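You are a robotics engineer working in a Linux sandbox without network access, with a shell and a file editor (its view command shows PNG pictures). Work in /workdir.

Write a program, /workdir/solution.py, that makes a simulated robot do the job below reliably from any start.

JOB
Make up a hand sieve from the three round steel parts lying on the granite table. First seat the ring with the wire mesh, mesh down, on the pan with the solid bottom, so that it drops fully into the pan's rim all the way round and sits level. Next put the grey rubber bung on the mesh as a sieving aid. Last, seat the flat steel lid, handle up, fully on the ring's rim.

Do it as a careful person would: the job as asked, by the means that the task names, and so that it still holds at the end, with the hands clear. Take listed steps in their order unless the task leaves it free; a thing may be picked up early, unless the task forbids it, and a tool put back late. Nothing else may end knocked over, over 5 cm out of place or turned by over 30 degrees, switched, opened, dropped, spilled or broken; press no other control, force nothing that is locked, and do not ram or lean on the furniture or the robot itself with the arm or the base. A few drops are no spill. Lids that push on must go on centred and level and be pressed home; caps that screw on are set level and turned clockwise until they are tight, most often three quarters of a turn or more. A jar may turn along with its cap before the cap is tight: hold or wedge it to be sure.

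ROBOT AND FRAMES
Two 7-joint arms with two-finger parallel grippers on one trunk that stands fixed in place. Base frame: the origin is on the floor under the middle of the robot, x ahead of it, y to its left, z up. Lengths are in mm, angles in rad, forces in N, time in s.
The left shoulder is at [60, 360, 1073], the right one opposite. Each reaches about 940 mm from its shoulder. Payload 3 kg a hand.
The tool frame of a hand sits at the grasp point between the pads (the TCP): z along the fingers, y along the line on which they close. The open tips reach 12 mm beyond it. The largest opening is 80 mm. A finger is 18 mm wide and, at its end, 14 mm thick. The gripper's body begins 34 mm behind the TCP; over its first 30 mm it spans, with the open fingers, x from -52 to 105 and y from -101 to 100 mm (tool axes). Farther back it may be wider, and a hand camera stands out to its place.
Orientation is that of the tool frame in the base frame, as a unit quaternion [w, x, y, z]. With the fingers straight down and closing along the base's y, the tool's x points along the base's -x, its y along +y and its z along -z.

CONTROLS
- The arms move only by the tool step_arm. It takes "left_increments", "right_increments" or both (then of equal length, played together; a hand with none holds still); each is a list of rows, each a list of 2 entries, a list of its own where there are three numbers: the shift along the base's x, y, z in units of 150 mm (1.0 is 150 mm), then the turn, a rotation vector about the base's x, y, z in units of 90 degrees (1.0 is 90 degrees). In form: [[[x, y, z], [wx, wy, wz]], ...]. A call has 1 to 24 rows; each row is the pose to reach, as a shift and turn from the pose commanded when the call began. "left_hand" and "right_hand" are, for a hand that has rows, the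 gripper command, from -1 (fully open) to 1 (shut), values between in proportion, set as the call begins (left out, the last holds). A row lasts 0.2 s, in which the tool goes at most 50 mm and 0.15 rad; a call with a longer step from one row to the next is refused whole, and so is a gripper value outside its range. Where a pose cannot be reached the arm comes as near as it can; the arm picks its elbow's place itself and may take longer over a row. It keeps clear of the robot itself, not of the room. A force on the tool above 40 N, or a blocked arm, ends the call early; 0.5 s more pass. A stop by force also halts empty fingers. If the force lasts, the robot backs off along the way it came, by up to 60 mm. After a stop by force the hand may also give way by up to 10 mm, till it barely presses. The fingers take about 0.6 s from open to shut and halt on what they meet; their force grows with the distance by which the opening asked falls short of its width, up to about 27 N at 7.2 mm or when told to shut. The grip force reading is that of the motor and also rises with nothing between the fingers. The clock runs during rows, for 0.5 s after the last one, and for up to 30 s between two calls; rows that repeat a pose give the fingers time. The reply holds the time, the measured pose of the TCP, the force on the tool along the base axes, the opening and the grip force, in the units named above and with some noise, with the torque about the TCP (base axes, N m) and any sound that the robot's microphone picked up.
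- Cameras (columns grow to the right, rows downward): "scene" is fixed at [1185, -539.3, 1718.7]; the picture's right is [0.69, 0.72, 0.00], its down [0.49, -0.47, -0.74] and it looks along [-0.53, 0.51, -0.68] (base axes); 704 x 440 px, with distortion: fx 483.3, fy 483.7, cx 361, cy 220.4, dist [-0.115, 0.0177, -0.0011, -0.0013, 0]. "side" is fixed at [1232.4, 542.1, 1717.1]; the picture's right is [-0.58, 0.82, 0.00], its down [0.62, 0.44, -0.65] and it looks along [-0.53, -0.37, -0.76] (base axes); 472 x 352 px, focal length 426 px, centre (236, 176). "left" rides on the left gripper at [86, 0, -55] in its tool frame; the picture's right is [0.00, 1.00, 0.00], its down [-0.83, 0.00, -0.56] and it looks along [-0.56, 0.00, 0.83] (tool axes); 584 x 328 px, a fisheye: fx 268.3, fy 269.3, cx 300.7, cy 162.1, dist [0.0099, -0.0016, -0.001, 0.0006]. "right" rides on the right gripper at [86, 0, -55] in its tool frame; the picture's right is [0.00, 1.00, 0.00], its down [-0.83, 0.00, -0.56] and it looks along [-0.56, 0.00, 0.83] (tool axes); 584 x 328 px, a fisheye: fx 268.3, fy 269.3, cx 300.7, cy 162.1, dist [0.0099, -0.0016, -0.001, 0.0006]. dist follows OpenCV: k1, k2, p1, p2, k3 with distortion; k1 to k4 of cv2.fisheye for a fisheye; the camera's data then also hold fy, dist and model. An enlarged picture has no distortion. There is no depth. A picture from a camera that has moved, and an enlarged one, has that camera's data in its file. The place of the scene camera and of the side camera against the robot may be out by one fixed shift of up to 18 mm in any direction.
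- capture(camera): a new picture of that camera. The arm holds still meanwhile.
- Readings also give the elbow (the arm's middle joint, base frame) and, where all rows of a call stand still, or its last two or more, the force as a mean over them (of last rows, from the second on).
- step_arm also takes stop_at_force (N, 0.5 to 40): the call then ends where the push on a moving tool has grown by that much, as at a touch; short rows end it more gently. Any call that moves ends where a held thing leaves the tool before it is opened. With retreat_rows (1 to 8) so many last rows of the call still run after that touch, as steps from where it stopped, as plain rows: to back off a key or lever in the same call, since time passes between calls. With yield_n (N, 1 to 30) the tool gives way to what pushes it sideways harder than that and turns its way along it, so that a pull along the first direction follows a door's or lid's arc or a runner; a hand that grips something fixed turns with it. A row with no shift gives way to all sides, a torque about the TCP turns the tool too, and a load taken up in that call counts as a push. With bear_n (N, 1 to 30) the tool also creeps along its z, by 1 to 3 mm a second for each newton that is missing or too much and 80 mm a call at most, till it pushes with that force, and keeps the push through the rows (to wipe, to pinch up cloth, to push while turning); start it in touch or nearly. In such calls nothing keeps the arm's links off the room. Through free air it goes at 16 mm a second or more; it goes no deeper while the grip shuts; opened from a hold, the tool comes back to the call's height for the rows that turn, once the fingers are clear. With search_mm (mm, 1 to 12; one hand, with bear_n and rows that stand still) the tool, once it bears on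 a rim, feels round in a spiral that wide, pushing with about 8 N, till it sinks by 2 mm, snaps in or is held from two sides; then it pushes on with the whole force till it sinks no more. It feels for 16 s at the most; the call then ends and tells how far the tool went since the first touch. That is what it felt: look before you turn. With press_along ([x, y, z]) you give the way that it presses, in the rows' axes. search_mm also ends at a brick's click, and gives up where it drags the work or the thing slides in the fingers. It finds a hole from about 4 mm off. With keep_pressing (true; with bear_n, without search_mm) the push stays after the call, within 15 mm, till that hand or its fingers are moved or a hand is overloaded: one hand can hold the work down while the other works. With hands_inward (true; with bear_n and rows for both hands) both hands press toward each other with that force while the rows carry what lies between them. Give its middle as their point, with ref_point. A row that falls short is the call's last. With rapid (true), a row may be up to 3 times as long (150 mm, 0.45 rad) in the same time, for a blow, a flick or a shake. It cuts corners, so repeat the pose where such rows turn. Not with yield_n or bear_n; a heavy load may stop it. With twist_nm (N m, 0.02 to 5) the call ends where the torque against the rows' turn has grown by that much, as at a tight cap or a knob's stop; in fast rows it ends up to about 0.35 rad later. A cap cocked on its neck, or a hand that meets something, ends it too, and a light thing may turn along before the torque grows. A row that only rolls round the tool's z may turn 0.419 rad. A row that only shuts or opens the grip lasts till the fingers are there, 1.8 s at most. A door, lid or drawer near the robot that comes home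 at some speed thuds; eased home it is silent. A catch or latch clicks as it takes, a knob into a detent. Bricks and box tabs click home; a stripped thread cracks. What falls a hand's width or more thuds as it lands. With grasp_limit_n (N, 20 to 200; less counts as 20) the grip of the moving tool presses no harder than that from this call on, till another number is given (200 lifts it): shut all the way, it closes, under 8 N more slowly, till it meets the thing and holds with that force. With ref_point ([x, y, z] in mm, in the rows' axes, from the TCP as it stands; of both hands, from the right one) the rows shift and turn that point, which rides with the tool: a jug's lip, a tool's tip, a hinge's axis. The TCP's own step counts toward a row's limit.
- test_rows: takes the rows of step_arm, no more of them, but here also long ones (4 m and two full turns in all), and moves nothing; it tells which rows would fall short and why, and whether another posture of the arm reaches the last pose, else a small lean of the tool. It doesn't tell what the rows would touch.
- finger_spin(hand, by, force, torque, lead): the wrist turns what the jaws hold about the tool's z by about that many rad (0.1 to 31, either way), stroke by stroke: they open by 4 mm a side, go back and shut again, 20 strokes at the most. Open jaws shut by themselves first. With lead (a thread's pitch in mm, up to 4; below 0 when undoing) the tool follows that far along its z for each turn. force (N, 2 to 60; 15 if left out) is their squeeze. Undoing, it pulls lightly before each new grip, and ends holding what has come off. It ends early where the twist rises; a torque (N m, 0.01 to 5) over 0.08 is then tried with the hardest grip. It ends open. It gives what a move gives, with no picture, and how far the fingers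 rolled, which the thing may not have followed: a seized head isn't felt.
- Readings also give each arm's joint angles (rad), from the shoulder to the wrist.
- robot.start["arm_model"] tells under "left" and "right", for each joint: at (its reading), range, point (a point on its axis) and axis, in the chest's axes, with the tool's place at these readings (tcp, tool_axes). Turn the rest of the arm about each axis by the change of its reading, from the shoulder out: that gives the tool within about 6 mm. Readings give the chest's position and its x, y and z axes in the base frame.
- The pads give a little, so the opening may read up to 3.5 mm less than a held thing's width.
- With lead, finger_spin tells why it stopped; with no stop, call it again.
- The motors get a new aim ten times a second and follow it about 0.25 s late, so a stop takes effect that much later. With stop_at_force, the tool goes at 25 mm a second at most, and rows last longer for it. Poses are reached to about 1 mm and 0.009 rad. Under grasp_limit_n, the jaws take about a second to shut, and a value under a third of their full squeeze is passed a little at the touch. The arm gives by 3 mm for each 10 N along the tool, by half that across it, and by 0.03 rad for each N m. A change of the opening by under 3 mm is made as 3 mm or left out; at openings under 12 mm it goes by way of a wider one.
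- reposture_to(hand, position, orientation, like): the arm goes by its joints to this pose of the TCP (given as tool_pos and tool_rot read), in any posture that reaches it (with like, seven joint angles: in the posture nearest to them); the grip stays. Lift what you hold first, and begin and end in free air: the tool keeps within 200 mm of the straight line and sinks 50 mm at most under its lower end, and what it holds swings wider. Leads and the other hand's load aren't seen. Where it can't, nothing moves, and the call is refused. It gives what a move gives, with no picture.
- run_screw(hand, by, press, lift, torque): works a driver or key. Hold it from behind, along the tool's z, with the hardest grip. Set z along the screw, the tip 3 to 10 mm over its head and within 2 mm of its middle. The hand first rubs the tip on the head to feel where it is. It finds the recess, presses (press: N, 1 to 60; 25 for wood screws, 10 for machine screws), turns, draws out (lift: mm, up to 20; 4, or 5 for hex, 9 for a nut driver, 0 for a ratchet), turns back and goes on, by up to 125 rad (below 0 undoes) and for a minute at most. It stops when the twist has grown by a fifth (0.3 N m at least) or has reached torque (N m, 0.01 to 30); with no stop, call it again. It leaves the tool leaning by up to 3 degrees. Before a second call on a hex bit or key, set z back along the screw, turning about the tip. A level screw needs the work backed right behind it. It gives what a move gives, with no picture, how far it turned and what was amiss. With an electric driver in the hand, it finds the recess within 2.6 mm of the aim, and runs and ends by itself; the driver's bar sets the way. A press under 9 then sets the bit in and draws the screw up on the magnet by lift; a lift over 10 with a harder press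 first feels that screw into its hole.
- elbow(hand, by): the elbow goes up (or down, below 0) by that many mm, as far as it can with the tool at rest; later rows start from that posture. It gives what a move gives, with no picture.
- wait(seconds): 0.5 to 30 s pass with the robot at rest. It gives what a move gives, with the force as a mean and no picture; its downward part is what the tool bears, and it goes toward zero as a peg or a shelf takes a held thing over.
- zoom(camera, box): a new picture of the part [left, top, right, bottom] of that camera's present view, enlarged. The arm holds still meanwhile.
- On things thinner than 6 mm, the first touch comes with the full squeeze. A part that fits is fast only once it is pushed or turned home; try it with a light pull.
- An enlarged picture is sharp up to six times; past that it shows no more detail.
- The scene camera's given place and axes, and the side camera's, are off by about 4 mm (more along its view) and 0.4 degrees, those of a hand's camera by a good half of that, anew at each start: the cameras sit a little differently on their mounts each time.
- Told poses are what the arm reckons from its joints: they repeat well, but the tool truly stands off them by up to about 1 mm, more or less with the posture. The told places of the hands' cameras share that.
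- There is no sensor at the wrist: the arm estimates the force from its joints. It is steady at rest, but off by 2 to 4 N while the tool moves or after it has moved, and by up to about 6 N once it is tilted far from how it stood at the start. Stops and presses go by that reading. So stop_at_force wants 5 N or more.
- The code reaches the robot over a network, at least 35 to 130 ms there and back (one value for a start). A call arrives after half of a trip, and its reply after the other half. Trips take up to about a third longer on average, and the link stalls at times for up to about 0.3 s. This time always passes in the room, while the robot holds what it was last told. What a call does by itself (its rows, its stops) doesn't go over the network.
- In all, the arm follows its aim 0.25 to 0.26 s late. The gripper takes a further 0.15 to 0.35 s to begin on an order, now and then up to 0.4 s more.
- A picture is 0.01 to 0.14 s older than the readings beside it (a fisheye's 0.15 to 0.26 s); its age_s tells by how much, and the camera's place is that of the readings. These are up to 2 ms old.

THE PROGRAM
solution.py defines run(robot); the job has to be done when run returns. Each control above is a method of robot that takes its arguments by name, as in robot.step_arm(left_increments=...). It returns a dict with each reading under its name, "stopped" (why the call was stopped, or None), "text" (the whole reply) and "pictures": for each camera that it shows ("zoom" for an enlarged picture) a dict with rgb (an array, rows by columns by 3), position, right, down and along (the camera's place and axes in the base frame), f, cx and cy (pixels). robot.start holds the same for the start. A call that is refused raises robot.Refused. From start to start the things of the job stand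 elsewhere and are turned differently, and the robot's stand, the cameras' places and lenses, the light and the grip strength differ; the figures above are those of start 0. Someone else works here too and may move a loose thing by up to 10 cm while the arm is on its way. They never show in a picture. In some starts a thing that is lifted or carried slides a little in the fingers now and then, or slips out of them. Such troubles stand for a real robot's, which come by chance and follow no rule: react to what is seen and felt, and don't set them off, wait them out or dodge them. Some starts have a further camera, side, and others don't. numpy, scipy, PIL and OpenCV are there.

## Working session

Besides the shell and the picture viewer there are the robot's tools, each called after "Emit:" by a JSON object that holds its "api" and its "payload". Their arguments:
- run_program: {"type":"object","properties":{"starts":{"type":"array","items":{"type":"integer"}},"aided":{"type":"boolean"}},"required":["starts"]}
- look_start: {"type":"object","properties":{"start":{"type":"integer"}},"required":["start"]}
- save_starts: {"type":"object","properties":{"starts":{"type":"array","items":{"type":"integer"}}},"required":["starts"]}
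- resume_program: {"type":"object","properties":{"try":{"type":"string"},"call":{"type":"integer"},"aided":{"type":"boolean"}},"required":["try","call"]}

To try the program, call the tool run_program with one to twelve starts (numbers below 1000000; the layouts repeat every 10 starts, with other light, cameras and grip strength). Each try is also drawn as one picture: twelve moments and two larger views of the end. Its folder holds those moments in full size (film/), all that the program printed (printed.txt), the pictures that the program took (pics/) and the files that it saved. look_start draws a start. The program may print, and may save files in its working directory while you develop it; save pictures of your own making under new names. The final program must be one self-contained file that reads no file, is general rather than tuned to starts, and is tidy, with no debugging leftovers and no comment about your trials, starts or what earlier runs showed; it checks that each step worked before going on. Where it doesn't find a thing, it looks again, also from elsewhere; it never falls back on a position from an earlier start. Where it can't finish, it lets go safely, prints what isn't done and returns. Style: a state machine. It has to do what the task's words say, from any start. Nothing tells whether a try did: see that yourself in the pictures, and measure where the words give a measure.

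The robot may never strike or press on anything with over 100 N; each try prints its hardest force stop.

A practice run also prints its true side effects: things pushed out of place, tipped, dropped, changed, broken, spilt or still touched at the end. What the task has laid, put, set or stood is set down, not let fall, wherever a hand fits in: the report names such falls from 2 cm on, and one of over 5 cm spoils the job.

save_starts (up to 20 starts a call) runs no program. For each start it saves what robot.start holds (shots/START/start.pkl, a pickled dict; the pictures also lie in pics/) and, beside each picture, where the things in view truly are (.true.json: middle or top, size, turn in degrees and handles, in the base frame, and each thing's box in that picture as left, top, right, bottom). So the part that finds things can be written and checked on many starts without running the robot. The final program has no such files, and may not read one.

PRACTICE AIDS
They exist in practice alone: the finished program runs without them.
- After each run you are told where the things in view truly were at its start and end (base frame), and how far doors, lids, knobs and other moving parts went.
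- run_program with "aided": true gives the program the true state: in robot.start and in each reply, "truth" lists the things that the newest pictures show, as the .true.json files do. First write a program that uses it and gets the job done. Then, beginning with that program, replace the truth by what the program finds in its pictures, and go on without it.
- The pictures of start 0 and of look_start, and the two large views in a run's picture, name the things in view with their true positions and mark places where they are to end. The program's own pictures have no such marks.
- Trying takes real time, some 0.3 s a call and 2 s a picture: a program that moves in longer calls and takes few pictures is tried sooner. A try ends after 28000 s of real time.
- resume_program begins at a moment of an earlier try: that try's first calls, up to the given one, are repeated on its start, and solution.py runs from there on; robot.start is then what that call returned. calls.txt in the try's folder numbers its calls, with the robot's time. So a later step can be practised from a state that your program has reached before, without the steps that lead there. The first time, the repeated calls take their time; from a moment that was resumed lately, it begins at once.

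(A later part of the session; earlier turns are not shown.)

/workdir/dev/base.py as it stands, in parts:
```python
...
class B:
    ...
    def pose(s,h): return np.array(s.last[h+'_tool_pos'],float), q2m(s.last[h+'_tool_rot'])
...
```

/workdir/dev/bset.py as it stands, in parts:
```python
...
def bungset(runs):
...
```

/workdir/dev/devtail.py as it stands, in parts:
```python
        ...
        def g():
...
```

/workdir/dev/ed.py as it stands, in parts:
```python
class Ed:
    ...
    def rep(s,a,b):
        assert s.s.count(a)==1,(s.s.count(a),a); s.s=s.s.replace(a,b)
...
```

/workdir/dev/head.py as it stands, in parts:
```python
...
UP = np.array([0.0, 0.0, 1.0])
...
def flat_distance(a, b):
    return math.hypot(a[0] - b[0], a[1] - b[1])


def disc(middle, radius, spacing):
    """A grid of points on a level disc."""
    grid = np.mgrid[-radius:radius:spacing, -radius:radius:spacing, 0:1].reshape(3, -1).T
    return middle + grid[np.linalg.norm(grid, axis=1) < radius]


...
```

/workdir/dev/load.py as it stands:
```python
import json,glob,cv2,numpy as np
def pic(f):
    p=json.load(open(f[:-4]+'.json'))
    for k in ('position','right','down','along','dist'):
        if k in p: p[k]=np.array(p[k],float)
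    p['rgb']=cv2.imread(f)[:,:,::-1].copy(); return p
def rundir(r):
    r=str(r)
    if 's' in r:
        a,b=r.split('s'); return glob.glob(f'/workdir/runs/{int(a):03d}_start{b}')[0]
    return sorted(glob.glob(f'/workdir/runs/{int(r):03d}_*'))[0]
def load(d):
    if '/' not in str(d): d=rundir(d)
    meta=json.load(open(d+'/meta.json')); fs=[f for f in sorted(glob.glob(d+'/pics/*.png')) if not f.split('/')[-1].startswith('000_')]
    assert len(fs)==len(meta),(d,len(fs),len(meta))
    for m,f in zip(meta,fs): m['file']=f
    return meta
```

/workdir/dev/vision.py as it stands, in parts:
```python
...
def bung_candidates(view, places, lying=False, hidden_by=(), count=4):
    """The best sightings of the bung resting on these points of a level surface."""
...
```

```bash
cd /workdir/dev; cat motion.py plan.py; cat spy.py devtail.py; cat sm.py ed.py
```

```text
# ------------------------------------------------------------------------------------ motion

MAX_STRETCH = 708.0
MAX_ROLL = math.radians(145.0)


def stretch(hand, tool):
    """How far the wrist is from the shoulder with the tool at this pose."""
    to_flange = tool.pos - 207.0 * tool.axis - SHOULDER[hand]
    along = to_flange @ tool.axis
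    return math.hypot(along, np.linalg.norm(to_flange - along * tool.axis) - 88.0)


def wrist_roll(hand, tool):
    """The tool's turn about the vertical, from the middle of what the wrist allows."""
    closing = (tipping(-tool.axis).T @ tool.rot)[:, 1]
    middle = bearing(tool.pos - SHOULDER[hand]) - SIDE[hand] * math.pi / 4
    return wrap(bearing(closing) - math.pi / 2 - middle)


def pulled_in(hand, tool):
    """This pose, drawn toward the shoulder as far as it takes to be within reach."""
    inward = heading(bearing(SHOULDER[hand] - tool.pos))
    for _ in range(4):
        tool = tool.shifted(inward * max(0.0, stretch(hand, tool) - MAX_STRETCH))
    return tool


def attitude(yaw, lean=0.0, sideways=0.0):
    """Fingers down, turned by yaw; then leaning ahead about the closing line, or sideways."""
    return turn(UP * yaw) @ turn([sideways, 0.0, 0.0]) @ turn([0.0, -lean, 0.0]) @ FINGERS_DOWN


def camera_post(camera_pos, yaw, pitch):
    """The tool pose that puts its camera here, looking toward yaw, pitch from straight down."""
    rot = attitude(yaw, pitch - CAMERA_TILT)
    return Pose(camera_pos - rot @ CAMERA_IN_TOOL, rot)


def sweep(hand, start, goal, step, pivot=np.zeros(3), bow=0.0):
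    """Poses from start to goal, turning the way the wrist allows and easing in and out.

    The pivot, a point in the tool frame, goes in a line that bows so far toward the robot.
    """
    yaw = wrist_roll(hand, goal) - wrist_roll(hand, start)
    yaw += wrap(bearing(goal.pos - SHOULDER[hand]) - bearing(start.pos - SHOULDER[hand]))
    rest = turn_vector(start.rot.T @ turn(-UP * yaw) @ goal.rot)
    first, last = start.to_base(pivot), goal.to_base(pivot)
    angle = abs(yaw) + np.linalg.norm(rest)
    length = np.linalg.norm(last - first) + angle * np.linalg.norm(pivot) + 2.0 * bow
    speeds = np.ones(max(1, math.ceil(max(length / step, angle / 0.13))))
    if length > 60.0:
        speeds = np.concatenate([[0.35, 0.7], speeds[1:], [0.7, 0.35]])
    poses = []
    for share in np.cumsum(speeds) / speeds.sum():
        rot = turn(UP * yaw * share) @ start.rot @ turn(rest * share)
        place = first + (last - first) * share - (bow * math.sin(math.pi * share), 0.0, 0.0)
        poses.append(Pose(place - rot @ pivot, rot))
    return poses


class Arms:
    """The robot's controls in terms of absolute poses."""

    ROWS_PER_CALL = 24

    def __init__(self, robot):
        self.robot = robot
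        self.reading = robot.start
        self.aim = {hand: self.tool(hand) for hand in HANDS}
        self.mount_errors = {hand: [] for hand in HANDS}

    def _call(self, control, **arguments):
        try:
            return getattr(self.robot, control)(**arguments)
        except self.robot.Refused as refusal:
            raise Setback(f"{control} was refused: {refusal}") from refusal

    def tool(self, hand):
        w, x, y, z = self.reading[hand + "_tool_rot"]
        return Pose(np.array(self.reading[hand + "_tool_pos"], float),
                    Rotation.from_quat([x, y, z, w]).as_matrix())

    def opening(self, hand):
        return self.reading[hand + "_gripper_width"]

    def route(self, hand, goals, step=35.0, **options):
        """The way from the present aim through the goals, kept within reach."""
        poses, start = [], self.aim[hand]
        for goal in goals:
            poses += sweep(hand, start, goal, step, **options)
            start = goal
        return [pulled_in(hand, pose) for pose in poses]

    def play(self, routes, openings=None, **options):
        """Follow the routes, one for each hand named. Returns why it stopped early, or None."""
        count = max(len(route) for route in routes.values())
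        routes = {hand: route + route[-1:] * (count - len(route)) for hand, route in routes.items()}
        for first in range(0, count, self.ROWS_PER_CALL):
            pieces = {hand: route[first:first + self.ROWS_PER_CALL] for hand, route in routes.items()}
            arguments = dict(options)
            for hand, poses in pieces.items():
                aim = self.aim[hand]
                arguments[hand + "_increments"] = [
                    [((pose.pos - aim.pos) / 150.0).tolist(),
                     (turn_vector(pose.rot @ aim.rot.T) / (math.pi / 2)).tolist()] for pose in poses]
                if openings and hand in openings:
                    arguments[hand + "_hand"] = 1.0 - openings[hand] / 40.0
            self.reading = self._call("step_arm", **arguments)
            stopped = self.reading["stopped"]
            for hand, poses in pieces.items():
                aim, tool = poses[-1], self.tool(hand)
                missed = np.linalg.norm(tool.pos - aim.pos) > 8.0 or angle_between(tool, aim) > 0.06
                self.aim[hand] = tool if self.reading["stopped"] or missed else aim
                if missed and not stopped:
                    stopped = f"the {hand} arm fell short of its goal"
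            if stopped:
                return stopped
        return None

    def follow(self, routes, openings=None):
        """Follow the routes to their ends and come to rest there."""
        stopped = self.play({hand: route + route[-1:] for hand, route in routes.items()}, openings)
        if stopped:
            raise Setback(stopped)

    def move(self, hand, *goals, **options):
        self.follow({hand: self.route(hand, goals, **options)})

    def feel(self, hand, goal, step, force):
        """Creep toward the goal. Returns why it stopped before it, or None."""
        return self.play({hand: sweep(hand, self.aim[hand], goal, step)}, stop_at_force=force)

    def set_fingers(self, hand, opening):
        self.play({hand: [self.aim[hand]] * 4}, {hand: opening})

    def _view(self, hand, picture, calibrate=False):
        """The picture as a View, with the camera put where it truly sits on its mount."""
        view, errors = View(picture, [(self.tool(h), self.opening(h)) for h in HANDS]), self.mount_errors[hand]
        if calibrate:
            errors.append(mount_error(view, self.tool(hand), self.opening(hand)))
        if errors:
            view.camera = view.camera.shifted(view.camera.rot @ max(errors, key=lambda e: e[1])[0])
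        return view

    def look(self, hand, calibrate=False):
        return self._view(hand, self._call("capture", camera=hand)["pictures"][hand], calibrate)

    def enlarge(self, hand, view, middle, radius, half_height):
        """A closer view of an upright cylinder of space, from where the hand took this view."""
        circle = middle + radius * heading(OUTLINE_ANGLES)
        pixels = view.project(np.concatenate([circle - UP * half_height, circle + UP * half_height]))
        low = np.clip(pixels.min(axis=0), 0, view.size - 40)
        high = np.clip(pixels.max(axis=0), low + 40, view.size)
        box = [int(edge) for edge in (*low, *high)]
        return self._view(hand, self._call("zoom", camera=hand, box=box)["pictures"]["zoom"])


# ---------------------------------------------------------------------------------- planning

LEANS = np.linspace(-0.6, 0.6, 9)
OPENING = {"ring": 36.0, "bung": 48.0, "lid": 26.0}
LOOK_RISE = {"ring": 90.0, "bung": 80.0, "lid": 110.0}
CARRY_RISE = {"ring": SKIRT_DEPTH + 35.0, "bung": MESH_DEPTH + 25.0, "lid": SKIRT_DEPTH + 35.0}
RING_GRIP_DEPTH = 20.0
RETREATS = (0.0, 15.0, 30.0, 45.0, 60.0)


@dataclass(frozen=True)
class Plan:
    """Which hand takes a part: the tool's pose on the part, where it takes it and sets it down."""
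    hand: str
    grip: Pose
    pick: Pose
    drop: Pose


def watch_post(hand, base):
    """Where a hand's camera watches the base from its own side."""
    angle = SIDE[hand] * math.radians(118.0)
    place = base.pos * (1, 1, 0) + 290.0 * heading(angle) + UP * 1250.0
    return camera_post(place, angle + math.pi, math.radians(50.0))


def crowding(hand, tool, base):
    """How far a hand at this pose intrudes on the other hand's watch post."""
    wrist = tool.pos - 200.0 * tool.axis
    return max(0.0, 240.0 - flat_distance(wrist, watch_post(OTHER[hand], base).pos))


def hand_points(opening):
    """Points all over the hand's surface, in the tool frame."""
    points = []
    for low, high in hand_boxes(opening):
        ticks = [np.linspace(a, b, 2 + int((b - a) / 16.0)) for a, b in zip(low, high)]
        grid = np.stack(np.meshgrid(*ticks), axis=-1).reshape(-1, 3)
        points.append(grid[np.any((grid == low) | (grid == high), axis=1)])
    return np.concatenate(points)


def fingertip_depth(rot, opening):
    """How far the fingers' lowest corner lies under the TCP."""
    return np.abs(rot[2]) @ (9.0, opening / 2 + 14.0, FINGERTIP)


def picks(kind, pose):
    """The ways to take a part, as (cost, tool pose)."""
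    if kind == "ring":
        for angle, flip in product(TURNS, (-1, 1)):
            place = WALL_RADIUS * heading(angle) - RING_GRIP_DEPTH * UP
            yield 0.0, pose @ Pose(place, attitude(angle + flip * math.pi / 2))
    elif kind == "lid":
        # Pads that hold the handle's corner, bar and leg together, keep the lid from drooping.
        for flip, corner, lean in product((-1, 1), (-1, 1), LEANS):
            rot = attitude(flip * math.pi / 2, lean)
            place = np.array([HANDLE_OFFSET, corner * (HANDLE_HALF_LENGTH - 3.0), HANDLE_RISE - 3.0])
            place += rot[:, 2] * (fingertip_depth(rot, OPENING[kind]) - place[2]) / rot[2, 2]
            yield 12.0 * abs(lean), pose @ Pose(place, rot)
    else:
        standing = pose.tilt < math.pi / 4
        yaws = TURNS if standing else bearing(pose.axis) + np.array([0.0, math.pi])
        for yaw, lean, sideways in product(yaws, LEANS, (-0.24, -0.12, 0.0, 0.12, 0.24)):
            rot = attitude(yaw, lean, sideways)
            tool = Pose(pose.pos + (UP * 5.0 if standing else 0.0) - 6.0 * rot[:, 2], rot)
            floor = lowest(kind, pose) + 3.0 + fingertip_depth(rot, OPENING[kind])
            yield 3.0 * abs(lean) + 12.0 * abs(sideways), tool.at_height(max(tool.pos[2], floor))


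def drops(kind, hand, grip, base):
    """The ways to set a part down on its base with this grip, as (cost, tool pose)."""
    if kind != "bung":
        for angle in TURNS:
            yield 0.0, level(base.pos + UP * seat_rise(kind), angle) @ grip
        return
    inward = heading(bearing(SHOULDER[hand] - base.pos))
    for yaw, lean in product(TURNS[::2], LEANS[2:-2]):
        bung = Pose(np.zeros(3), attitude(yaw, lean)) @ grip.inverse()
        bung = Pose(base.pos - UP * (MESH_DEPTH + lowest(kind, Pose(np.zeros(3), bung.rot))), bung.rot)
        cost, tool = 3.0 * min(bung.tilt, math.pi / 2 - bung.tilt), bung @ grip
        for offset, short in product((0.0, 25.0, 45.0, 60.0), (0.0, 6.0, 12.0)):
            yield cost + offset / 40.0 + short / 4.0, tool.shifted(offset * inward + short * UP)


def cheapest(options, extra_cost, count=1):
    """The few best of the (cost, option) pairs, once the dearer extra cost is added to each."""
    best = []
    for cost, option in sorted(options, key=lambda pair: pair[0]):
        if cost >= (best[-1][0] if len(best) == count else math.inf):
            break
        best = sorted(best + [(cost + extra_cost(option), option)], key=lambda pair: pair[0])[:count]
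    return [pair for pair in best if pair[0] < math.inf]


class Planner:
    """Chooses how to handle one part, by reach, by room, and by what has failed before."""

    def __init__(self, scene, kind, failed):
        self.scene, self.kind, self.failed = scene, kind, failed
        self.points = hand_points(OPENING[kind])

    @property
    def base(self):
        return self.scene.parts[BASE[self.kind]]

    def _arm_cost(self, hand, tool, rise, before):
        """The cost of a pose to the arm, which comes from before and has to rise above it."""
        reach = max(stretch(hand, tool), stretch(hand, tool.shifted(UP * rise)))
        if reach > MAX_STRETCH or abs(roll := wrist_roll(hand, tool)) > MAX_ROLL:
            return math.inf
        tried = sum(np.linalg.norm(tool.pos - pose.pos) < 30.0 and angle_between(tool, pose) < 0.3
                    for pose in self.failed)
        return (max(0.0, reach - 680.0) / 12.0 + 2.0 * max(0.0, abs(roll) - 1.9) + 4.0 * tried
                + 0.4 * abs(roll - wrist_roll(hand, before)))

    def _clutter_cost(self, points):
        return sum(1.5 * (depth / 10.0) ** 2 for depth in self.scene.clutter.intrusions(points, 25.0))

    def _watch_cost(self, hand, tool):
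        """The cost of being in the way of the other hand, and of its view of the part's edge."""
        cost = crowding(hand, tool, self.base) / 30.0
        if self.kind == "bung":
            return cost
        eye = watch_post(OTHER[hand], self.base).to_base(CAMERA_IN_TOOL)
        edge = self.base.pos + UP * seat_rise(self.kind) + RADIUS[self.kind] * heading(OUTLINE_ANGLES)
        hidden = hidden_by_hand(eye, edge, tool, 0.0, 2.0).mean()
        return cost + 20.0 * max(0.0, hidden - 0.25) if hidden < 0.5 else math.inf

    def _room_cost(self, tool, worked_on, ignored):
        """The cost of what stands close to the hand. It may come near the part worked on."""
        points, body = tool.to_base(self.points), self.points[:, 2] < -34.0
        cost = self._clutter_cost(points)
        rooms = [(points[body, 2].min() - self.scene.table_z, 20.0)]
        for kind, pose in self.scene.without(*ignored):
            tested = points[body] if kind == self.kind else points
            rooms.append((body_distance(kind, pose, tested, hollow=True).min(),
                          8.0 if kind in worked_on else 25.0))
        for room, wanted in rooms:
            cost += 6.0 * max(0.0, 1.0 - room / wanted) ** 2 if room > 0.25 * wanted else math.inf
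        return cost

    def best_drop(self, hand, grip, before):
        """The best (cost, tool pose) for setting the part down, or None."""
        options = [(cost + self._arm_cost(hand, tool, CARRY_RISE[self.kind] - 15.0, before), tool)
                   for cost, tool in drops(self.kind, hand, grip, self.base)]
        best = cheapest(options, lambda tool: self._watch_cost(hand, tool) + self._room_cost(
            tool, ("ring", "pan"), (self.kind, "bung")))
        return best[0] if best else None

    def best_plan(self, aims):
        pose, plans = self.scene.parts[self.kind], []
        ways = list(picks(self.kind, pose))
        for hand in HANDS:
            options = [(cost + self._arm_cost(hand, tool, 30.0, aims[hand]), tool) for cost, tool in ways]
            for cost, pick in cheapest(options, lambda tool: self._room_cost(tool, (self.kind,), ()),
                                       count=4 if self.kind == "bung" else 24):
                grip = pose.inverse() @ pick
                if drop := self.best_drop(hand, grip, pick):
                    crossing = max(0.0, SIDE[hand] * (self.base.pos[1] - pose.pos[1])) / 50.0
                    plans.append((cost + drop[0] + crossing, Plan(hand, grip, pick, drop[1])))
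        if not plans:
            raise Setback(f"no hand has the reach and the room to take the {self.kind} to its place")
        return min(plans, key=lambda pair: pair[0])[1]

    def _loaded_cost(self, plan, tool):
        """The cost of what stands close to the hand and its load."""
        edge = RADIUS[self.kind] * heading(TURNS) + UP * span(self.kind)[0]
        points = np.concatenate([self.points, plan.grip.to_local(edge)])
        return self._clutter_cost(tool.to_base(points))

    def sighting_pose(self, plan):
        """The tool's pose that holds the part beside its base, on the way there."""
        over, middle = plan.drop.shifted(UP * CARRY_RISE[self.kind]), plan.grip.inverse().pos
        way, apart = plan.pick.to_base(middle) - self.base.pos, RADIUS["pan"] + RADIUS[self.kind] + 20.0
        beside = self.base.pos + (way[0] * apart / max(apart, abs(way[1])), SIDE[plan.hand] * apart, 0.0)
        tool = over.shifted((beside - over.to_base(middle)) * (1, 1, 0))
        poses = {back: tool.shifted((-back, 0.0, 0.0)) for back in RETREATS}
        return poses[min(poses, key=lambda back: back / 60.0 + self._loaded_cost(plan, poses[back]))]

    def carrying_route(self, arms, plan, goal):
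        """The way for the hand and its load, bowed clear of the things behind the parts."""
        routes = {bow: arms.route(plan.hand, [goal], 25.0, pivot=plan.grip.inverse().pos, bow=bow)
                  for bow in RETREATS}
        return routes[min(routes, key=lambda bow: bow / 60.0 + max(
            self._loaded_cost(plan, tool) for tool in routes[bow][len(routes[bow]) // 6:]))]

# ---- development only
import json as _json, sys as _sys, time as _time
class Spy:
    def __init__(s,robot):
        s.r=robot; s.start=robot.start; s.Refused=robot.Refused; s.log=open('log.txt','w',buffering=1); s.meta=[]; s.truth={}; s.tag=''; s.last=robot.start; s.n=0
        s.upd(robot.start)
    def upd(s,r):
        for t in r.get('truth') or []: s.truth[t['name']]=t
    def note(s,*a): print(*a,file=s.log)
    def __getattr__(s,name):
        f=getattr(s.r,name)
        def call(**kw):
            try: r=f(**kw)
            except Exception as e:
                s.note('REFUSED',name,e); raise
            s.upd(r); s.n+=1
            if name=='step_arm':
                s.last=r
                for h in ('left','right'):
                    if h+'_increments' in kw:
                        snd=[l for l in r['text'].split('\n') if 'sound' in l or 'heard' in l]
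                        s.note(f"#{s.n} t{r['time_s']} {h} n{len(kw[h+'_increments'])} {r[h+'_tool_pos']} {r[h+'_tool_rot']} F{r[h+'_ft_force']} w{r[h+'_gripper_width']} g{r[h+'_gripper_force']} q{r[h+'_joint angles'][3]},{r[h+'_joint angles'][6]}",(r['stopped'] or '')[:110],*snd)
            if name in('capture','zoom'):
                fr=_sys._getframe(1); st=[]
                while fr: st.append(fr.f_code.co_name); fr=fr.f_back
                tt={t['name']:t for t in r.get('truth') or [] if t['name'] in('test sieve','receiver pan','rubber bung','sieve lid')}
                s.meta.append(dict(n=s.n,kind=name,cam=kw['camera'],tag=s.tag,stack=st[:6],truth=tt,read={k:v for k,v in s.last.items() if k.startswith(('left_','right_'))}))
                _json.dump(s.meta,open('meta.json','w'))
                s.note(f"#{s.n} {name} {kw['camera']} pic{len(s.meta)-1} {s.tag}",' '.join(f"{k.split()[-1]}{[int(x) for x in t['centre']]}t{t['tilt']}" for k,t in tt.items()))
            return r
        return call

# ---- development wrapper
INJECT={}
def _fmt(p):
    a=p.axis; return f"({p.pos[0]:.1f},{p.pos[1]:.1f},{p.pos[2]:.1f}|{math.degrees(a[0]):.1f},{math.degrees(a[1]):.1f})"
def run(robot):
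    import traceback,pickle
    spy=Spy(robot); job=Job(spy)
    def wrap_state(name):
        f=getattr(job,name)
        def g():
            spy.tag=f'{job.kind}.{name}'; spy.note('==',spy.tag)
            try: r=f()
            except Setback as e:
                spy.note('SETBACK',e)
                if spy.aided: spy.tag='setback'; spy.capture(camera='scene')
                raise
            if name in('survey','approach','sight','verify'): spy.note('   scene',f'z{job.scene.table_z:.1f}',*[k+_fmt(p) for k,p in job.scene.parts.items()])
            if name=='approach' and job.plan: spy.note('   plan',job.plan.hand,_fmt(job.plan.pick),_fmt(job.plan.drop),f'roll{math.degrees(wrist_roll(job.plan.hand,job.plan.pick)):.0f},{math.degrees(wrist_roll(job.plan.hand,job.plan.drop)):.0f}')
            return r
        setattr(job,name,g)
    spy.aided='truth' in robot.start
    for s in State:
        if s is not State.END: wrap_state(s.value)
    m=job.measure
    def meas(e):
        p=m(e); b=job.base_seen
        spy.note('   measured',_fmt(p),'expected',_fmt(e),'base',b and _fmt(b),b and 'off%.1f gap%.1f'%seat_error(job.kind,p,b)); return p
    job.measure=meas
    global refit_held
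    rs=refit_held
    def rs2(v,k,p,pv):
        r=rs(v,k,p,pv)
        if spy.tag.endswith('sight') or r.support<.9: spy.note(f'   refit {r.support:.2f}',_fmt(r.pose),'from',_fmt(p))
        return r
    refit_held=rs2
    global bung_candidates
    bc=bung_candidates
    def bc2(view,places,lying=False,hidden_by=(),count=4):
        r=bc(view,places,lying,hidden_by,count); spy.note('   bung','zoom' if view.fisheye is None else 'plain','lying' if lying else 'up',*[f'{s.support:.2f}{s.pose.pos.round(0).astype(int).tolist()}' for s in r[:3]]); return r
    bung_candidates=bc2
    global patch_on_mesh,mount_error
    pm,me=patch_on_mesh,mount_error
    def pm2(v,r):
        s=pm(v,r); spy.note(f'   patch {s.support:.2f}',s.pose.pos.round()); return s
    def me2(*a):
        r=me(*a); spy.note('   mount',r[0].round(1),f'{r[1]:.2f}'); return r
    patch_on_mesh,mount_error=pm2,me2
    if INJECT:
        cy=job.carry; done=set(); rng=np.random.default_rng(int(abs(robot.start['right_tool_pos'][0]*1000+robot.start['pictures']['scene']['rgb'][::7,::7].sum())))
        def carry(goal):
            k=job.kind
            if k in INJECT and k not in done and spy.tag.endswith('sight') and flat_distance((goal@job.load).pos,job.base.pos)<70:
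                done.add(k); h=job.plan.hand; f=rng.uniform(*INJECT[k]); a=job.arms.aim[h]
                job.arms.move(h,Pose(a.pos+(goal.pos-a.pos)*f,a.rot),step=25.0); job.arms.set_fingers(h,OPENING[k])
                raise Setback(f'injected drop at {f:.2f}')
            cy(goal)
        job.carry=carry
    try: job.run()
    except Exception: traceback.print_exc(); spy.note(traceback.format_exc())
    refit_held=rs; bung_candidates=bc; patch_on_mesh,mount_error=pm,me
# compact summary of runs: sm.py 13 14 ...
import sys,glob,re
for r in sys.argv[1:]:
  for d in sorted(glob.glob(f'/workdir/runs/{int(r):03d}_*')):
    L=open(d+'/log.txt').read().split('\n'); out=[]; last=None
    for l in L:
        if l.startswith('== '):
            k,s=l[3:].split('.')
            if k!=last: out.append('\n   '+k+':'); last=k
            out.append({'survey':'SURVEY','approach':'ap','grasp':'gr','sight':'si','align':'al','seat':'se','place':'pl','release':'re','verify':'ve','recover':'RECOVER'}[s]); st=s
        elif l.startswith('SETBACK'): out.append('['+l[8:70]+']')
        elif 'measured' in l:
            m=re.search(r'off([\d.]+) gap(-?[\d.]+)',l); out[-1]+=f'({m[1]},{m[2]})' if m else '(lost)'
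        elif 'refit' in l: out[-1]+='<'+l.split()[1]+'|'+l.split('|')[1].split(')')[0]+'>'
        elif 'patch' in l: out[-1]+='(p'+l.split()[1]+')'
        elif 'bung zoom up' in l: out[-1]+='<'+(l.split('up')[1].strip()[:4] or '-')+'>'
        elif 'Traceback' in l: out.append('CRASH')
        elif 'sound' in l or 'heard' in l: out.append('{'+l[-50:]+'}')
    print(d.split('/')[-1],*out)
class Ed:
    def __init__(s,p): s.p='/workdir/dev/'+p+'.py'; s.s=open(s.p).read()
    def __enter__(s): return s
    def __exit__(s,t,*a):
        if t is None: open(s.p,'w').write(s.s)
    def rep(s,a,b):
        assert s.s.count(a)==1,(s.s.count(a),a); s.s=s.s.replace(a,b)
    def between(s,a,b,new):
        i=s.s.index(a); j=s.s.index(b,i+1); s.s=s.s[:i]+new+s.s[j:]
```

```bash
cd /workdir/dev; cat > widths.py <<'E'
import glob,re,collections
for d in sorted(glob.glob('/workdir/runs/01[3-9]_*')):
    tag='';seq=[];hand=None
    for l in open(d+'/log.txt'):
        if l.startswith('=='):
            tag=l[3:].strip()
            if tag.endswith(('release','recover')) and seq:
                w=[s[1] for s in seq]
                if max(w)-min(w)>0.5: print(d.split('/')[-1],tag,' '.join(f'{s[0][:2]}{s[1]}' for s in seq))
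                seq=[]
        m=re.search(r'^#\d+ t\S+ (\w+) .* w([\d.]+) g([\d.]+)',l)
        if m and float(m[3])>8 and not tag.endswith(('release','recover','survey','approach')): seq.append((tag.split('.')[1],float(m[2])))
E
python3 widths.py; grep -h "bung zoom" /workdir/runs/01[3-9]_*/log.txt | awk '{print $3, substr($4,1,3)}' | sort | uniq -c
```

```text
013_start0 lid.recover gr3.8 gr0.0
013_start0 lid.recover gr3.8 gr0.0
013_start2 bung.recover gr16.6 gr16.6 si0.0
      1 lying 
      3 lying 0.1
      2 lying 0.2
      9 lying 0.3
     22 lying 0.4
     41 lying 0.5
     26 lying 0.6
     13 lying 0.7
      3 lying 0.8
      3 lying 0.9
      1 up 
      4 up 0.1
      5 up 0.2
      9 up 0.3
      8 up 0.4
      3 up 0.5
      5 up 0.6
      6 up 0.7
     10 up 0.8
     72 up 0.9Traceback (most recent call last):
  File "/workdir/dev/widths.py", line 12, in <module>
    if m and float(m[3])>8 and not tag.endswith(('release','recover','survey','approach')): seq.append((tag.split('.')[1],float(m[2])))
                                                                                                        ~~~~~~~~~~~~~~^^^
IndexError: list index out of range
```

```bash
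cd /workdir/dev; sed -i "s/tag.split('.')\[1\]/tag.split('.')[-1]/" widths.py; python3 widths.py | cut -c1-220; for f in /workdir/runs/01[3-9]_*/log.txt; do grep -B3 "bung zoom up 0.[0-6]" $f | grep -E "zoom (left|right)|bung zoom up" | paste - - | sed "s|^|$(echo $f | cut -d/ -f4) |" | sed -E 's/ (pan|sieve|lid)\[[^ ]* [^ ]* [^ ]*//g' | cut -c1-170; done
```

```text
013_start0 lid.recover gr3.8 gr0.0
013_start0 lid.recover gr3.8 gr0.0
013_start2 bung.recover gr16.6 gr16.6 si0.0
015_start0 ring.recover gr3.8 si0.0
015_start0 bung.release gr16.8 si16.2 si16.2 si16.2 pl16.2 pl16.2 pl16.2
015_start8 lid.recover gr3.7 si0.0
016_start11 ring.recover gr3.8 si0.0
016_start11 lid.recover gr3.8 si0.0
019_start21 ring.recover gr3.9 si5.9 si6.0 si6.0 si0.0
019_start21 lid.recover gr3.9 si0.0
013_start1 #41 zoom left pic17 bung.survey bung[836, -133, 883]t0   bung zoom up 0.38[830, 254, 883] 0.28[846, 254, 883]
013_start2 #45 zoom left pic18 bung.survey bung[708, -171, 880]t95   bung zoom up 0.34[945, 117, 883] 0.16[942, 103, 883]
013_start2 #46 zoom left pic19 bung.survey bung[708, -171, 880]t95   bung zoom up 0.43[872, -193, 883] 0.36[882, -205, 883]
013_start2 #47 zoom left pic20 bung.survey bung[708, -171, 880]t95   bung zoom up 0.42[919, -251, 883] 0.28[942, -260, 883]
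013_start2 #48 zoom right pic21 bung.survey bung[708, -171, 880]t95   bung zoom up 0.23[713, -166, 883] 0.17[703, -174, 883]
013_start2 #51 zoom right pic23 bung.approach bung[708, -171, 880]t95   bung zoom up 0.55[710, -164, 883] 0.28[706, -178, 883]
016_start10 #4 zoom right pic2 ring.survey bung[673, -115, 883]t0   bung zoom up 0.63[674, -114, 884] 0.28[665, -121, 884]
018_start26 #59 zoom left pic26 bung.survey bung[847, -120, 883]t0   bung zoom up 0.35[642, -199, 882] 0.33[649, -188, 882]
018_start26 #60 zoom left pic27 bung.survey bung[847, -120, 883]t0   bung zoom up 0.36[1005, 330, 882] 0.27[990, 328, 882]
018_start26 #61 zoom right pic28 bung.survey bung[847, -120, 883]t0   bung zoom up 0.48[627, 179, 882] 0.47[629, 162, 882]
018_start26 #62 zoom left pic29 bung.survey bung[847, -120, 883]t0   bung zoom up 0.36[642, -196, 882] 0.22[651, -187, 882]
018_start26 #63 zoom right pic30 bung.survey bung[847, -120, 883]t0   bung zoom up 0.24[893, -224, 882] 0.22[885, -243, 882]
018_start26 #64 zoom right pic31 bung.survey bung[847, -120, 883]t0   bung zoom up 0.32[929, -114, 882] 0.30[958, -123, 882]
019_start25 #4 zoom right pic2 ring.survey bung[726, -114, 883]t0   bung zoom up 0.69[727, -115, 883] 0.27[715, -120, 883]
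019_start25 #32 zoom right pic14 bung.approach bung[726, -114, 883]t0   bung zoom up 0.46[725, -115, 883] 0.23[742, -114, 883]
019_start25 #33 zoom right pic15 bung.approach bung[726, -114, 883]t0   bung zoom up 0.47[725, -115, 883] 0.30[711, -102, 883]
019_start25 #34 zoom right pic16 bung.approach bung[726, -114, 883]t0   bung zoom up 0.28[824, -71, 883] 0.24[828, -55, 883]
019_start25 #35 zoom right pic17 bung.approach bung[726, -114, 883]t0   bung zoom up 0.28[817, -97, 883] 0.11[817, -79, 883]
019_start25 #36 zoom right pic18 bung.approach bung[726, -114, 883]t0   bung zoom up 0.29[702, -134, 883] 0.22[718, -135, 883]
019_start25 #37 zoom right pic19 bung.approach bung[726, -114, 883]t0   bung zoom up 0.52[725, -115, 883] 0.30[712, -102, 883]
019_start25 #38 zoom right pic20 bung.approach bung[726, -114, 883]t0   bung zoom up 0.16[817, -70, 883] 0.14[824, -51, 883]
019_start25 #46 zoom right pic26 bung.survey bung[726, -114, 883]t0   bung zoom up 0.66[726, -115, 883] 0.29[716, -121, 883]
019_start25 #47 zoom right pic27 bung.survey bung[726, -114, 883]t0   bung zoom up 0.61[533, 69, 883] 0.59[533, 84, 883]
019_start25 #48 zoom left pic28 bung.survey bung[726, -114, 883]t0   bung zoom up 0.43[900, 171, 883] 0.33[875, 171, 883]
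019_start25 #49 zoom right pic29 bung.survey bung[726, -114, 883]t0   bung zoom up 0.65[726, -115, 883] 0.24[737, -110, 883]
019_start25 #50 zoom left pic30 bung.survey bung[726, -114, 883]t0   bung zoom up 0.38[869, -200, 883] 0.37[880, -213, 883]
019_start25 #51 zoom left pic31 bung.survey bung[726, -114, 883]t0   bung zoom up 0.33[823, -143, 883] 0.22[841, -164, 883]
019_start25 #57 zoom right pic36 bung.survey bung[726, -114, 883]t0   bung zoom up 0.13[538, -184, 883] 0.10[540, -196, 883]
019_start25 #58 zoom left pic37 bung.survey bung[726, -114, 883]t0   bung zoom up 0.34[890, 303, 883] 0.25[904, 299, 883]
019_start25 #59 zoom right pic38 bung.survey bung[726, -114, 883]t0   bung zoom up 0.42[556, -57, 883] 0.38[555, -33, 883]
019_start25 #60 zoom right pic39 bung.survey bung[726, -114, 883]t0   bung zoom up 0.14[538, -202, 883] 0.13[538, -183, 883]
019_start25 #61 zoom right pic40 bung.survey bung[726, -114, 883]t0   bung zoom up 0.42[556, -57, 883] 0.38[556, -33, 883]
019_start25 #62 zoom right pic41 bung.survey bung[726, -114, 883]t0   bung zoom up 0.16[538, -158, 883] 0.13[538, -180, 883]
019_start25 #68 zoom right pic46 bung.survey bung[726, -114, 883]t0   bung zoom up 0.59[727, -115, 884] 0.24[714, -103, 884]
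```

```bash
cd /workdir/dev; cat pics.py; cat bset.py; cat lib.py | head -60; python3 pics.py a.png 3 420 19s25:2,13,14,19,26,46
```

```text
# pics.py out.png cols width run:idx,idx ... 
import sys,os,glob; sys.path.insert(0,'/workdir/dev')
from load import *
out='/workdir/v/'+sys.argv[1]; cols=int(sys.argv[2]); W=int(sys.argv[3])
if os.path.exists(out): os.remove(out)
ims=[]
for a in sys.argv[4:]:
    r,ix=a.split(':'); M=load(r)
    for i in ix.split(','):
        m=M[int(i)]; im=cv2.imread(m['file']); h=int(im.shape[0]*W/im.shape[1]); im=cv2.resize(im,(W,h),interpolation=cv2.INTER_AREA if W<im.shape[1] else cv2.INTER_CUBIC)
        cv2.putText(im,f"{r}:{i} {m['tag']}",(3,14),0,0.45,(0,255,255),1); ims.append(im)
rows=[]
for k in range(0,len(ims),cols):
    row=ims[k:k+cols]; H=max(i.shape[0] for i in row); row=[cv2.copyMakeBorder(i,0,H-i.shape[0],0,0,0) for i in row]
    while len(row)<cols: row.append(np.zeros_like(row[0]))
    rows.append(np.hstack(row))
cv2.imwrite(out,np.vstack(rows))
from lib import *
def allviews(runs,kinds=('zoom',),pred=lambda m:True):
    for d in sorted(glob.glob('/workdir/runs/*')):
        if int(d.split('/')[-1][:3]) not in runs or not os.path.exists(d+'/meta.json'): continue
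        try: M=load(d)
        except AssertionError: continue
        dl={}
        for i,m in enumerate(M):
            if m['cam'] not in HANDS: continue
            h=HANDS.index(m['cam'])
            if m['cam'] not in dl and m['kind']=='capture':
                v=mview(m)
                if v.hands[h][1]>75: dl[m['cam']]=mount_error(v,*v.hands[h])[0]
            if m['kind'] not in kinds or m['cam'] not in dl or not pred(m): continue
            v=mview(m); v.camera=v.camera.shifted(v.camera.rot@dl[m['cam']])
            yield d.split('/')[-1],i,m,v
def bungset(runs):
    P,N=[],[]
    for d,i,m,v in allviews(runs,pred=lambda m:'confirm_bung' in m['stack'] or 'find_bung' in m['stack']):
        ray=v.camera.axis; aim=v.camera.pos+v.rays(np.array(v.size)/2.)*(883-v.camera.pos[2])/v.rays(np.array(v.size)/2.)[2]
        t=m['truth'].get('rubber bung'); c=t and np.array(t['centre'])
        if t and flat_distance(c,aim)<30: P.append((d,i,v,c,t['tilt']))
        else: N.append((d,i,v,aim,0))
    return P,N
import sys,pickle,time,os; sys.path.insert(0,'/workdir/dev')
from load import *
for _f in ('head','vision','motion','scene','plan','job'):
    if os.path.exists(f'/workdir/dev/{_f}.py'): exec(compile(open(f'/workdir/dev/{_f}.py').read(),_f,'exec'))
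def hands(r):
    out=[]
    for h in HANDS:
        w,x,y,z=r[h+'_tool_rot']; out.append((Pose(np.array(r[h+'_tool_pos'],float),Rotation.from_quat([x,y,z,w]).as_matrix()),r[h+'_gripper_width']))
    return out
def mview(m): return View(pic(m['file']),hands(m['read']))
def startviews(s):
    d=pickle.load(open(f'/workdir/shots/{s}/start.pkl','rb')); th={}
    for f in glob.glob(f'/workdir/shots/{s%10}/pics/*.true.json')+glob.glob(f'/workdir/shots/{s}/pics/*.true.json'):
        for t in json.load(open(f))['things']: th[t['name']]=t
    return [View(d['pictures'][h],hands(d)) for h in HANDS],th
NAME={'ring':'test sieve','pan':'receiver pan','lid':'sieve lid','bung':'rubber bung'}
def truepose(th,k):
    c=np.array(th[NAME[k]]['centre'])
    if k=='bung': return level(c)
    if k=='lid': return level(c+UP*-4,bearing(np.array(th[NAME[k]]['handles'][0])-c))
    return level(c+UP*30)
def draw(view,kind,pose,img,col=(0,255,0),z=1):
    pts,t,o,h=outline(view,kind,pose)
    for u in np.vstack([view.project(pts+o*h[:,None])]): cv2.circle(img,tuple(int(round(x)) for x in ((u+.5)*z-.5)),1 if z>1 else 0,col,-1)
```

View /workdir/v/a.png

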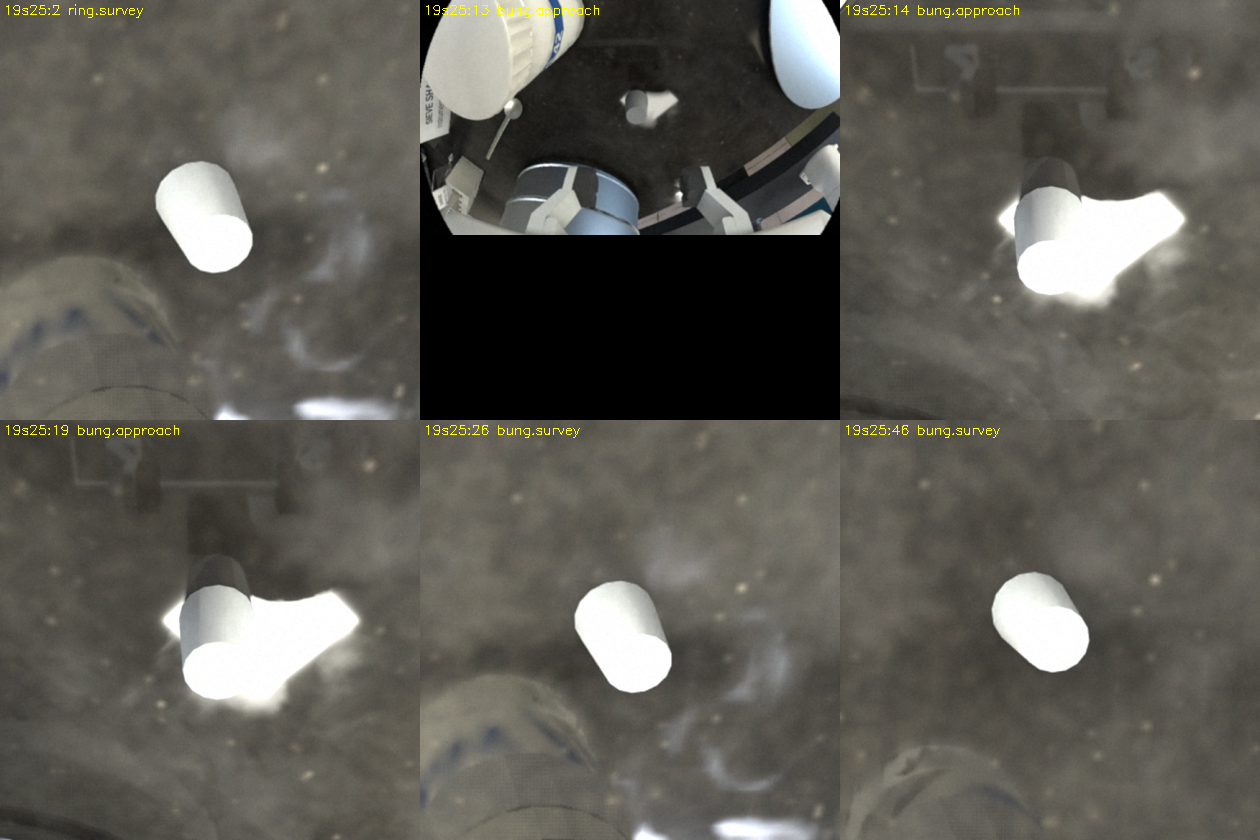

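```bash
cd /workdir/dev; python3 - <<'E'
from ed import Ed
with Ed('vision') as e:
    e.rep("""    flaws = np.array([3.0 * (roughness - 0.07), 2.0 * (colour - 0.2), (brightness - 225.0) / 100.0])
    return np.maximum(strength, -0.75 * strength).mean(axis=1) - np.maximum(flaws, 0.0).sum(axis=0)
""","""    flaws = [3.0 * (roughness - 0.07), 2.0 * (colour - 0.2)]
    if view.fisheye is not None:
        # An enlarged picture is exposed for the dark granite: only a plain one tells grey from white.
        flaws.append((brightness - 225.0) / 100.0)
    return np.maximum(strength, -0.75 * strength).mean(axis=1) - np.maximum(flaws, 0.0).sum(axis=0)
""")
E
cat > t14.py <<'E'
from bset import *
P,N=bungset(range(8,20))
print(len(P),len(N))
def best(v,c):
    nearby=disc(c*(1,1,0)+UP*870,16.,1.)
    fits=[f for l in (False,True) for f in bung_candidates(v,nearby,l,count=2)]
    return max(fits,key=lambda f:f.support-0.05*f.pose.tilt,default=None)
r=[]
for d,i,v,c,t in P:
    b=best(v,c)
    if b: r.append((round(b.support,2),d,i,round(flat_distance(b.pose.pos,c),1),t,round(b.pose.tilt,1)))
for x in sorted(r)[:14]: print('P',x)
r=[]
for d,i,v,c,t in N:
    b=best(v,c)
    if b: r.append((round(b.support,2),d,i,b.pose.pos.round()))
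for x in sorted(r,key=lambda x:-x[0])[:10]: print('N',x)
E
time python3 t14.py
```

```text
124 288
P (0.39, '011_start7', 29, 15.9, 0, 1.5)
P (0.57, '019_start25', 14, 1.3, 0, 0.0)
P (0.57, '019_start25', 15, 1.3, 0, 0.0)
P (0.59, '019_start25', 19, 1.3, 0, 0.0)
P (0.6, '019_start25', 18, 1.1, 0, 0.0)
P (0.67, '013_start2', 23, 3.1, 95, 1.5)
P (0.72, '016_start16', 14, 0.8, 0, 0.0)
P (0.78, '018_start26', 38, 2.8, 0, 0.0)
P (0.79, '016_start15', 18, 1.6, 0, 0.0)
P (0.8, '012_start6', 2, 0.2, 0, 0.0)
P (0.8, '012_start6', 5, 0.5, 0, 0.0)
P (0.8, '012_start6', 21, 0.6, 0, 0.0)
P (0.8, '013_start1', 18, 1.2, 0, 0.0)
P (0.81, '011_start6', 2, 0.4, 0, 0.0)
N (0.63, '009_start4', 269, array([ 870., -547.,  880.]))
N (0.62, '009_start4', 186, array([ 868., -547.,  880.]))
N (0.62, '009_start4', 204, array([961., 295., 880.]))
N (0.61, '009_start4', 229, array([961., 295., 880.]))
N (0.61, '010_start0', 59, array([1014.,  327.,  880.]))
N (0.61, '010_start0', 80, array([1008., -215.,  880.]))
N (0.61, '012_start6', 22, array([837., 250., 880.]))
N (0.6, '010_start0', 54, array([1009., -216.,  880.]))
N (0.6, '010_start0', 75, array([1020.,  343.,  883.]))
N (0.6, '019_start25', 27, array([533.,  82., 883.]))
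real	1m28.204s
user	1m22.576s
sys	0m5.756s
```

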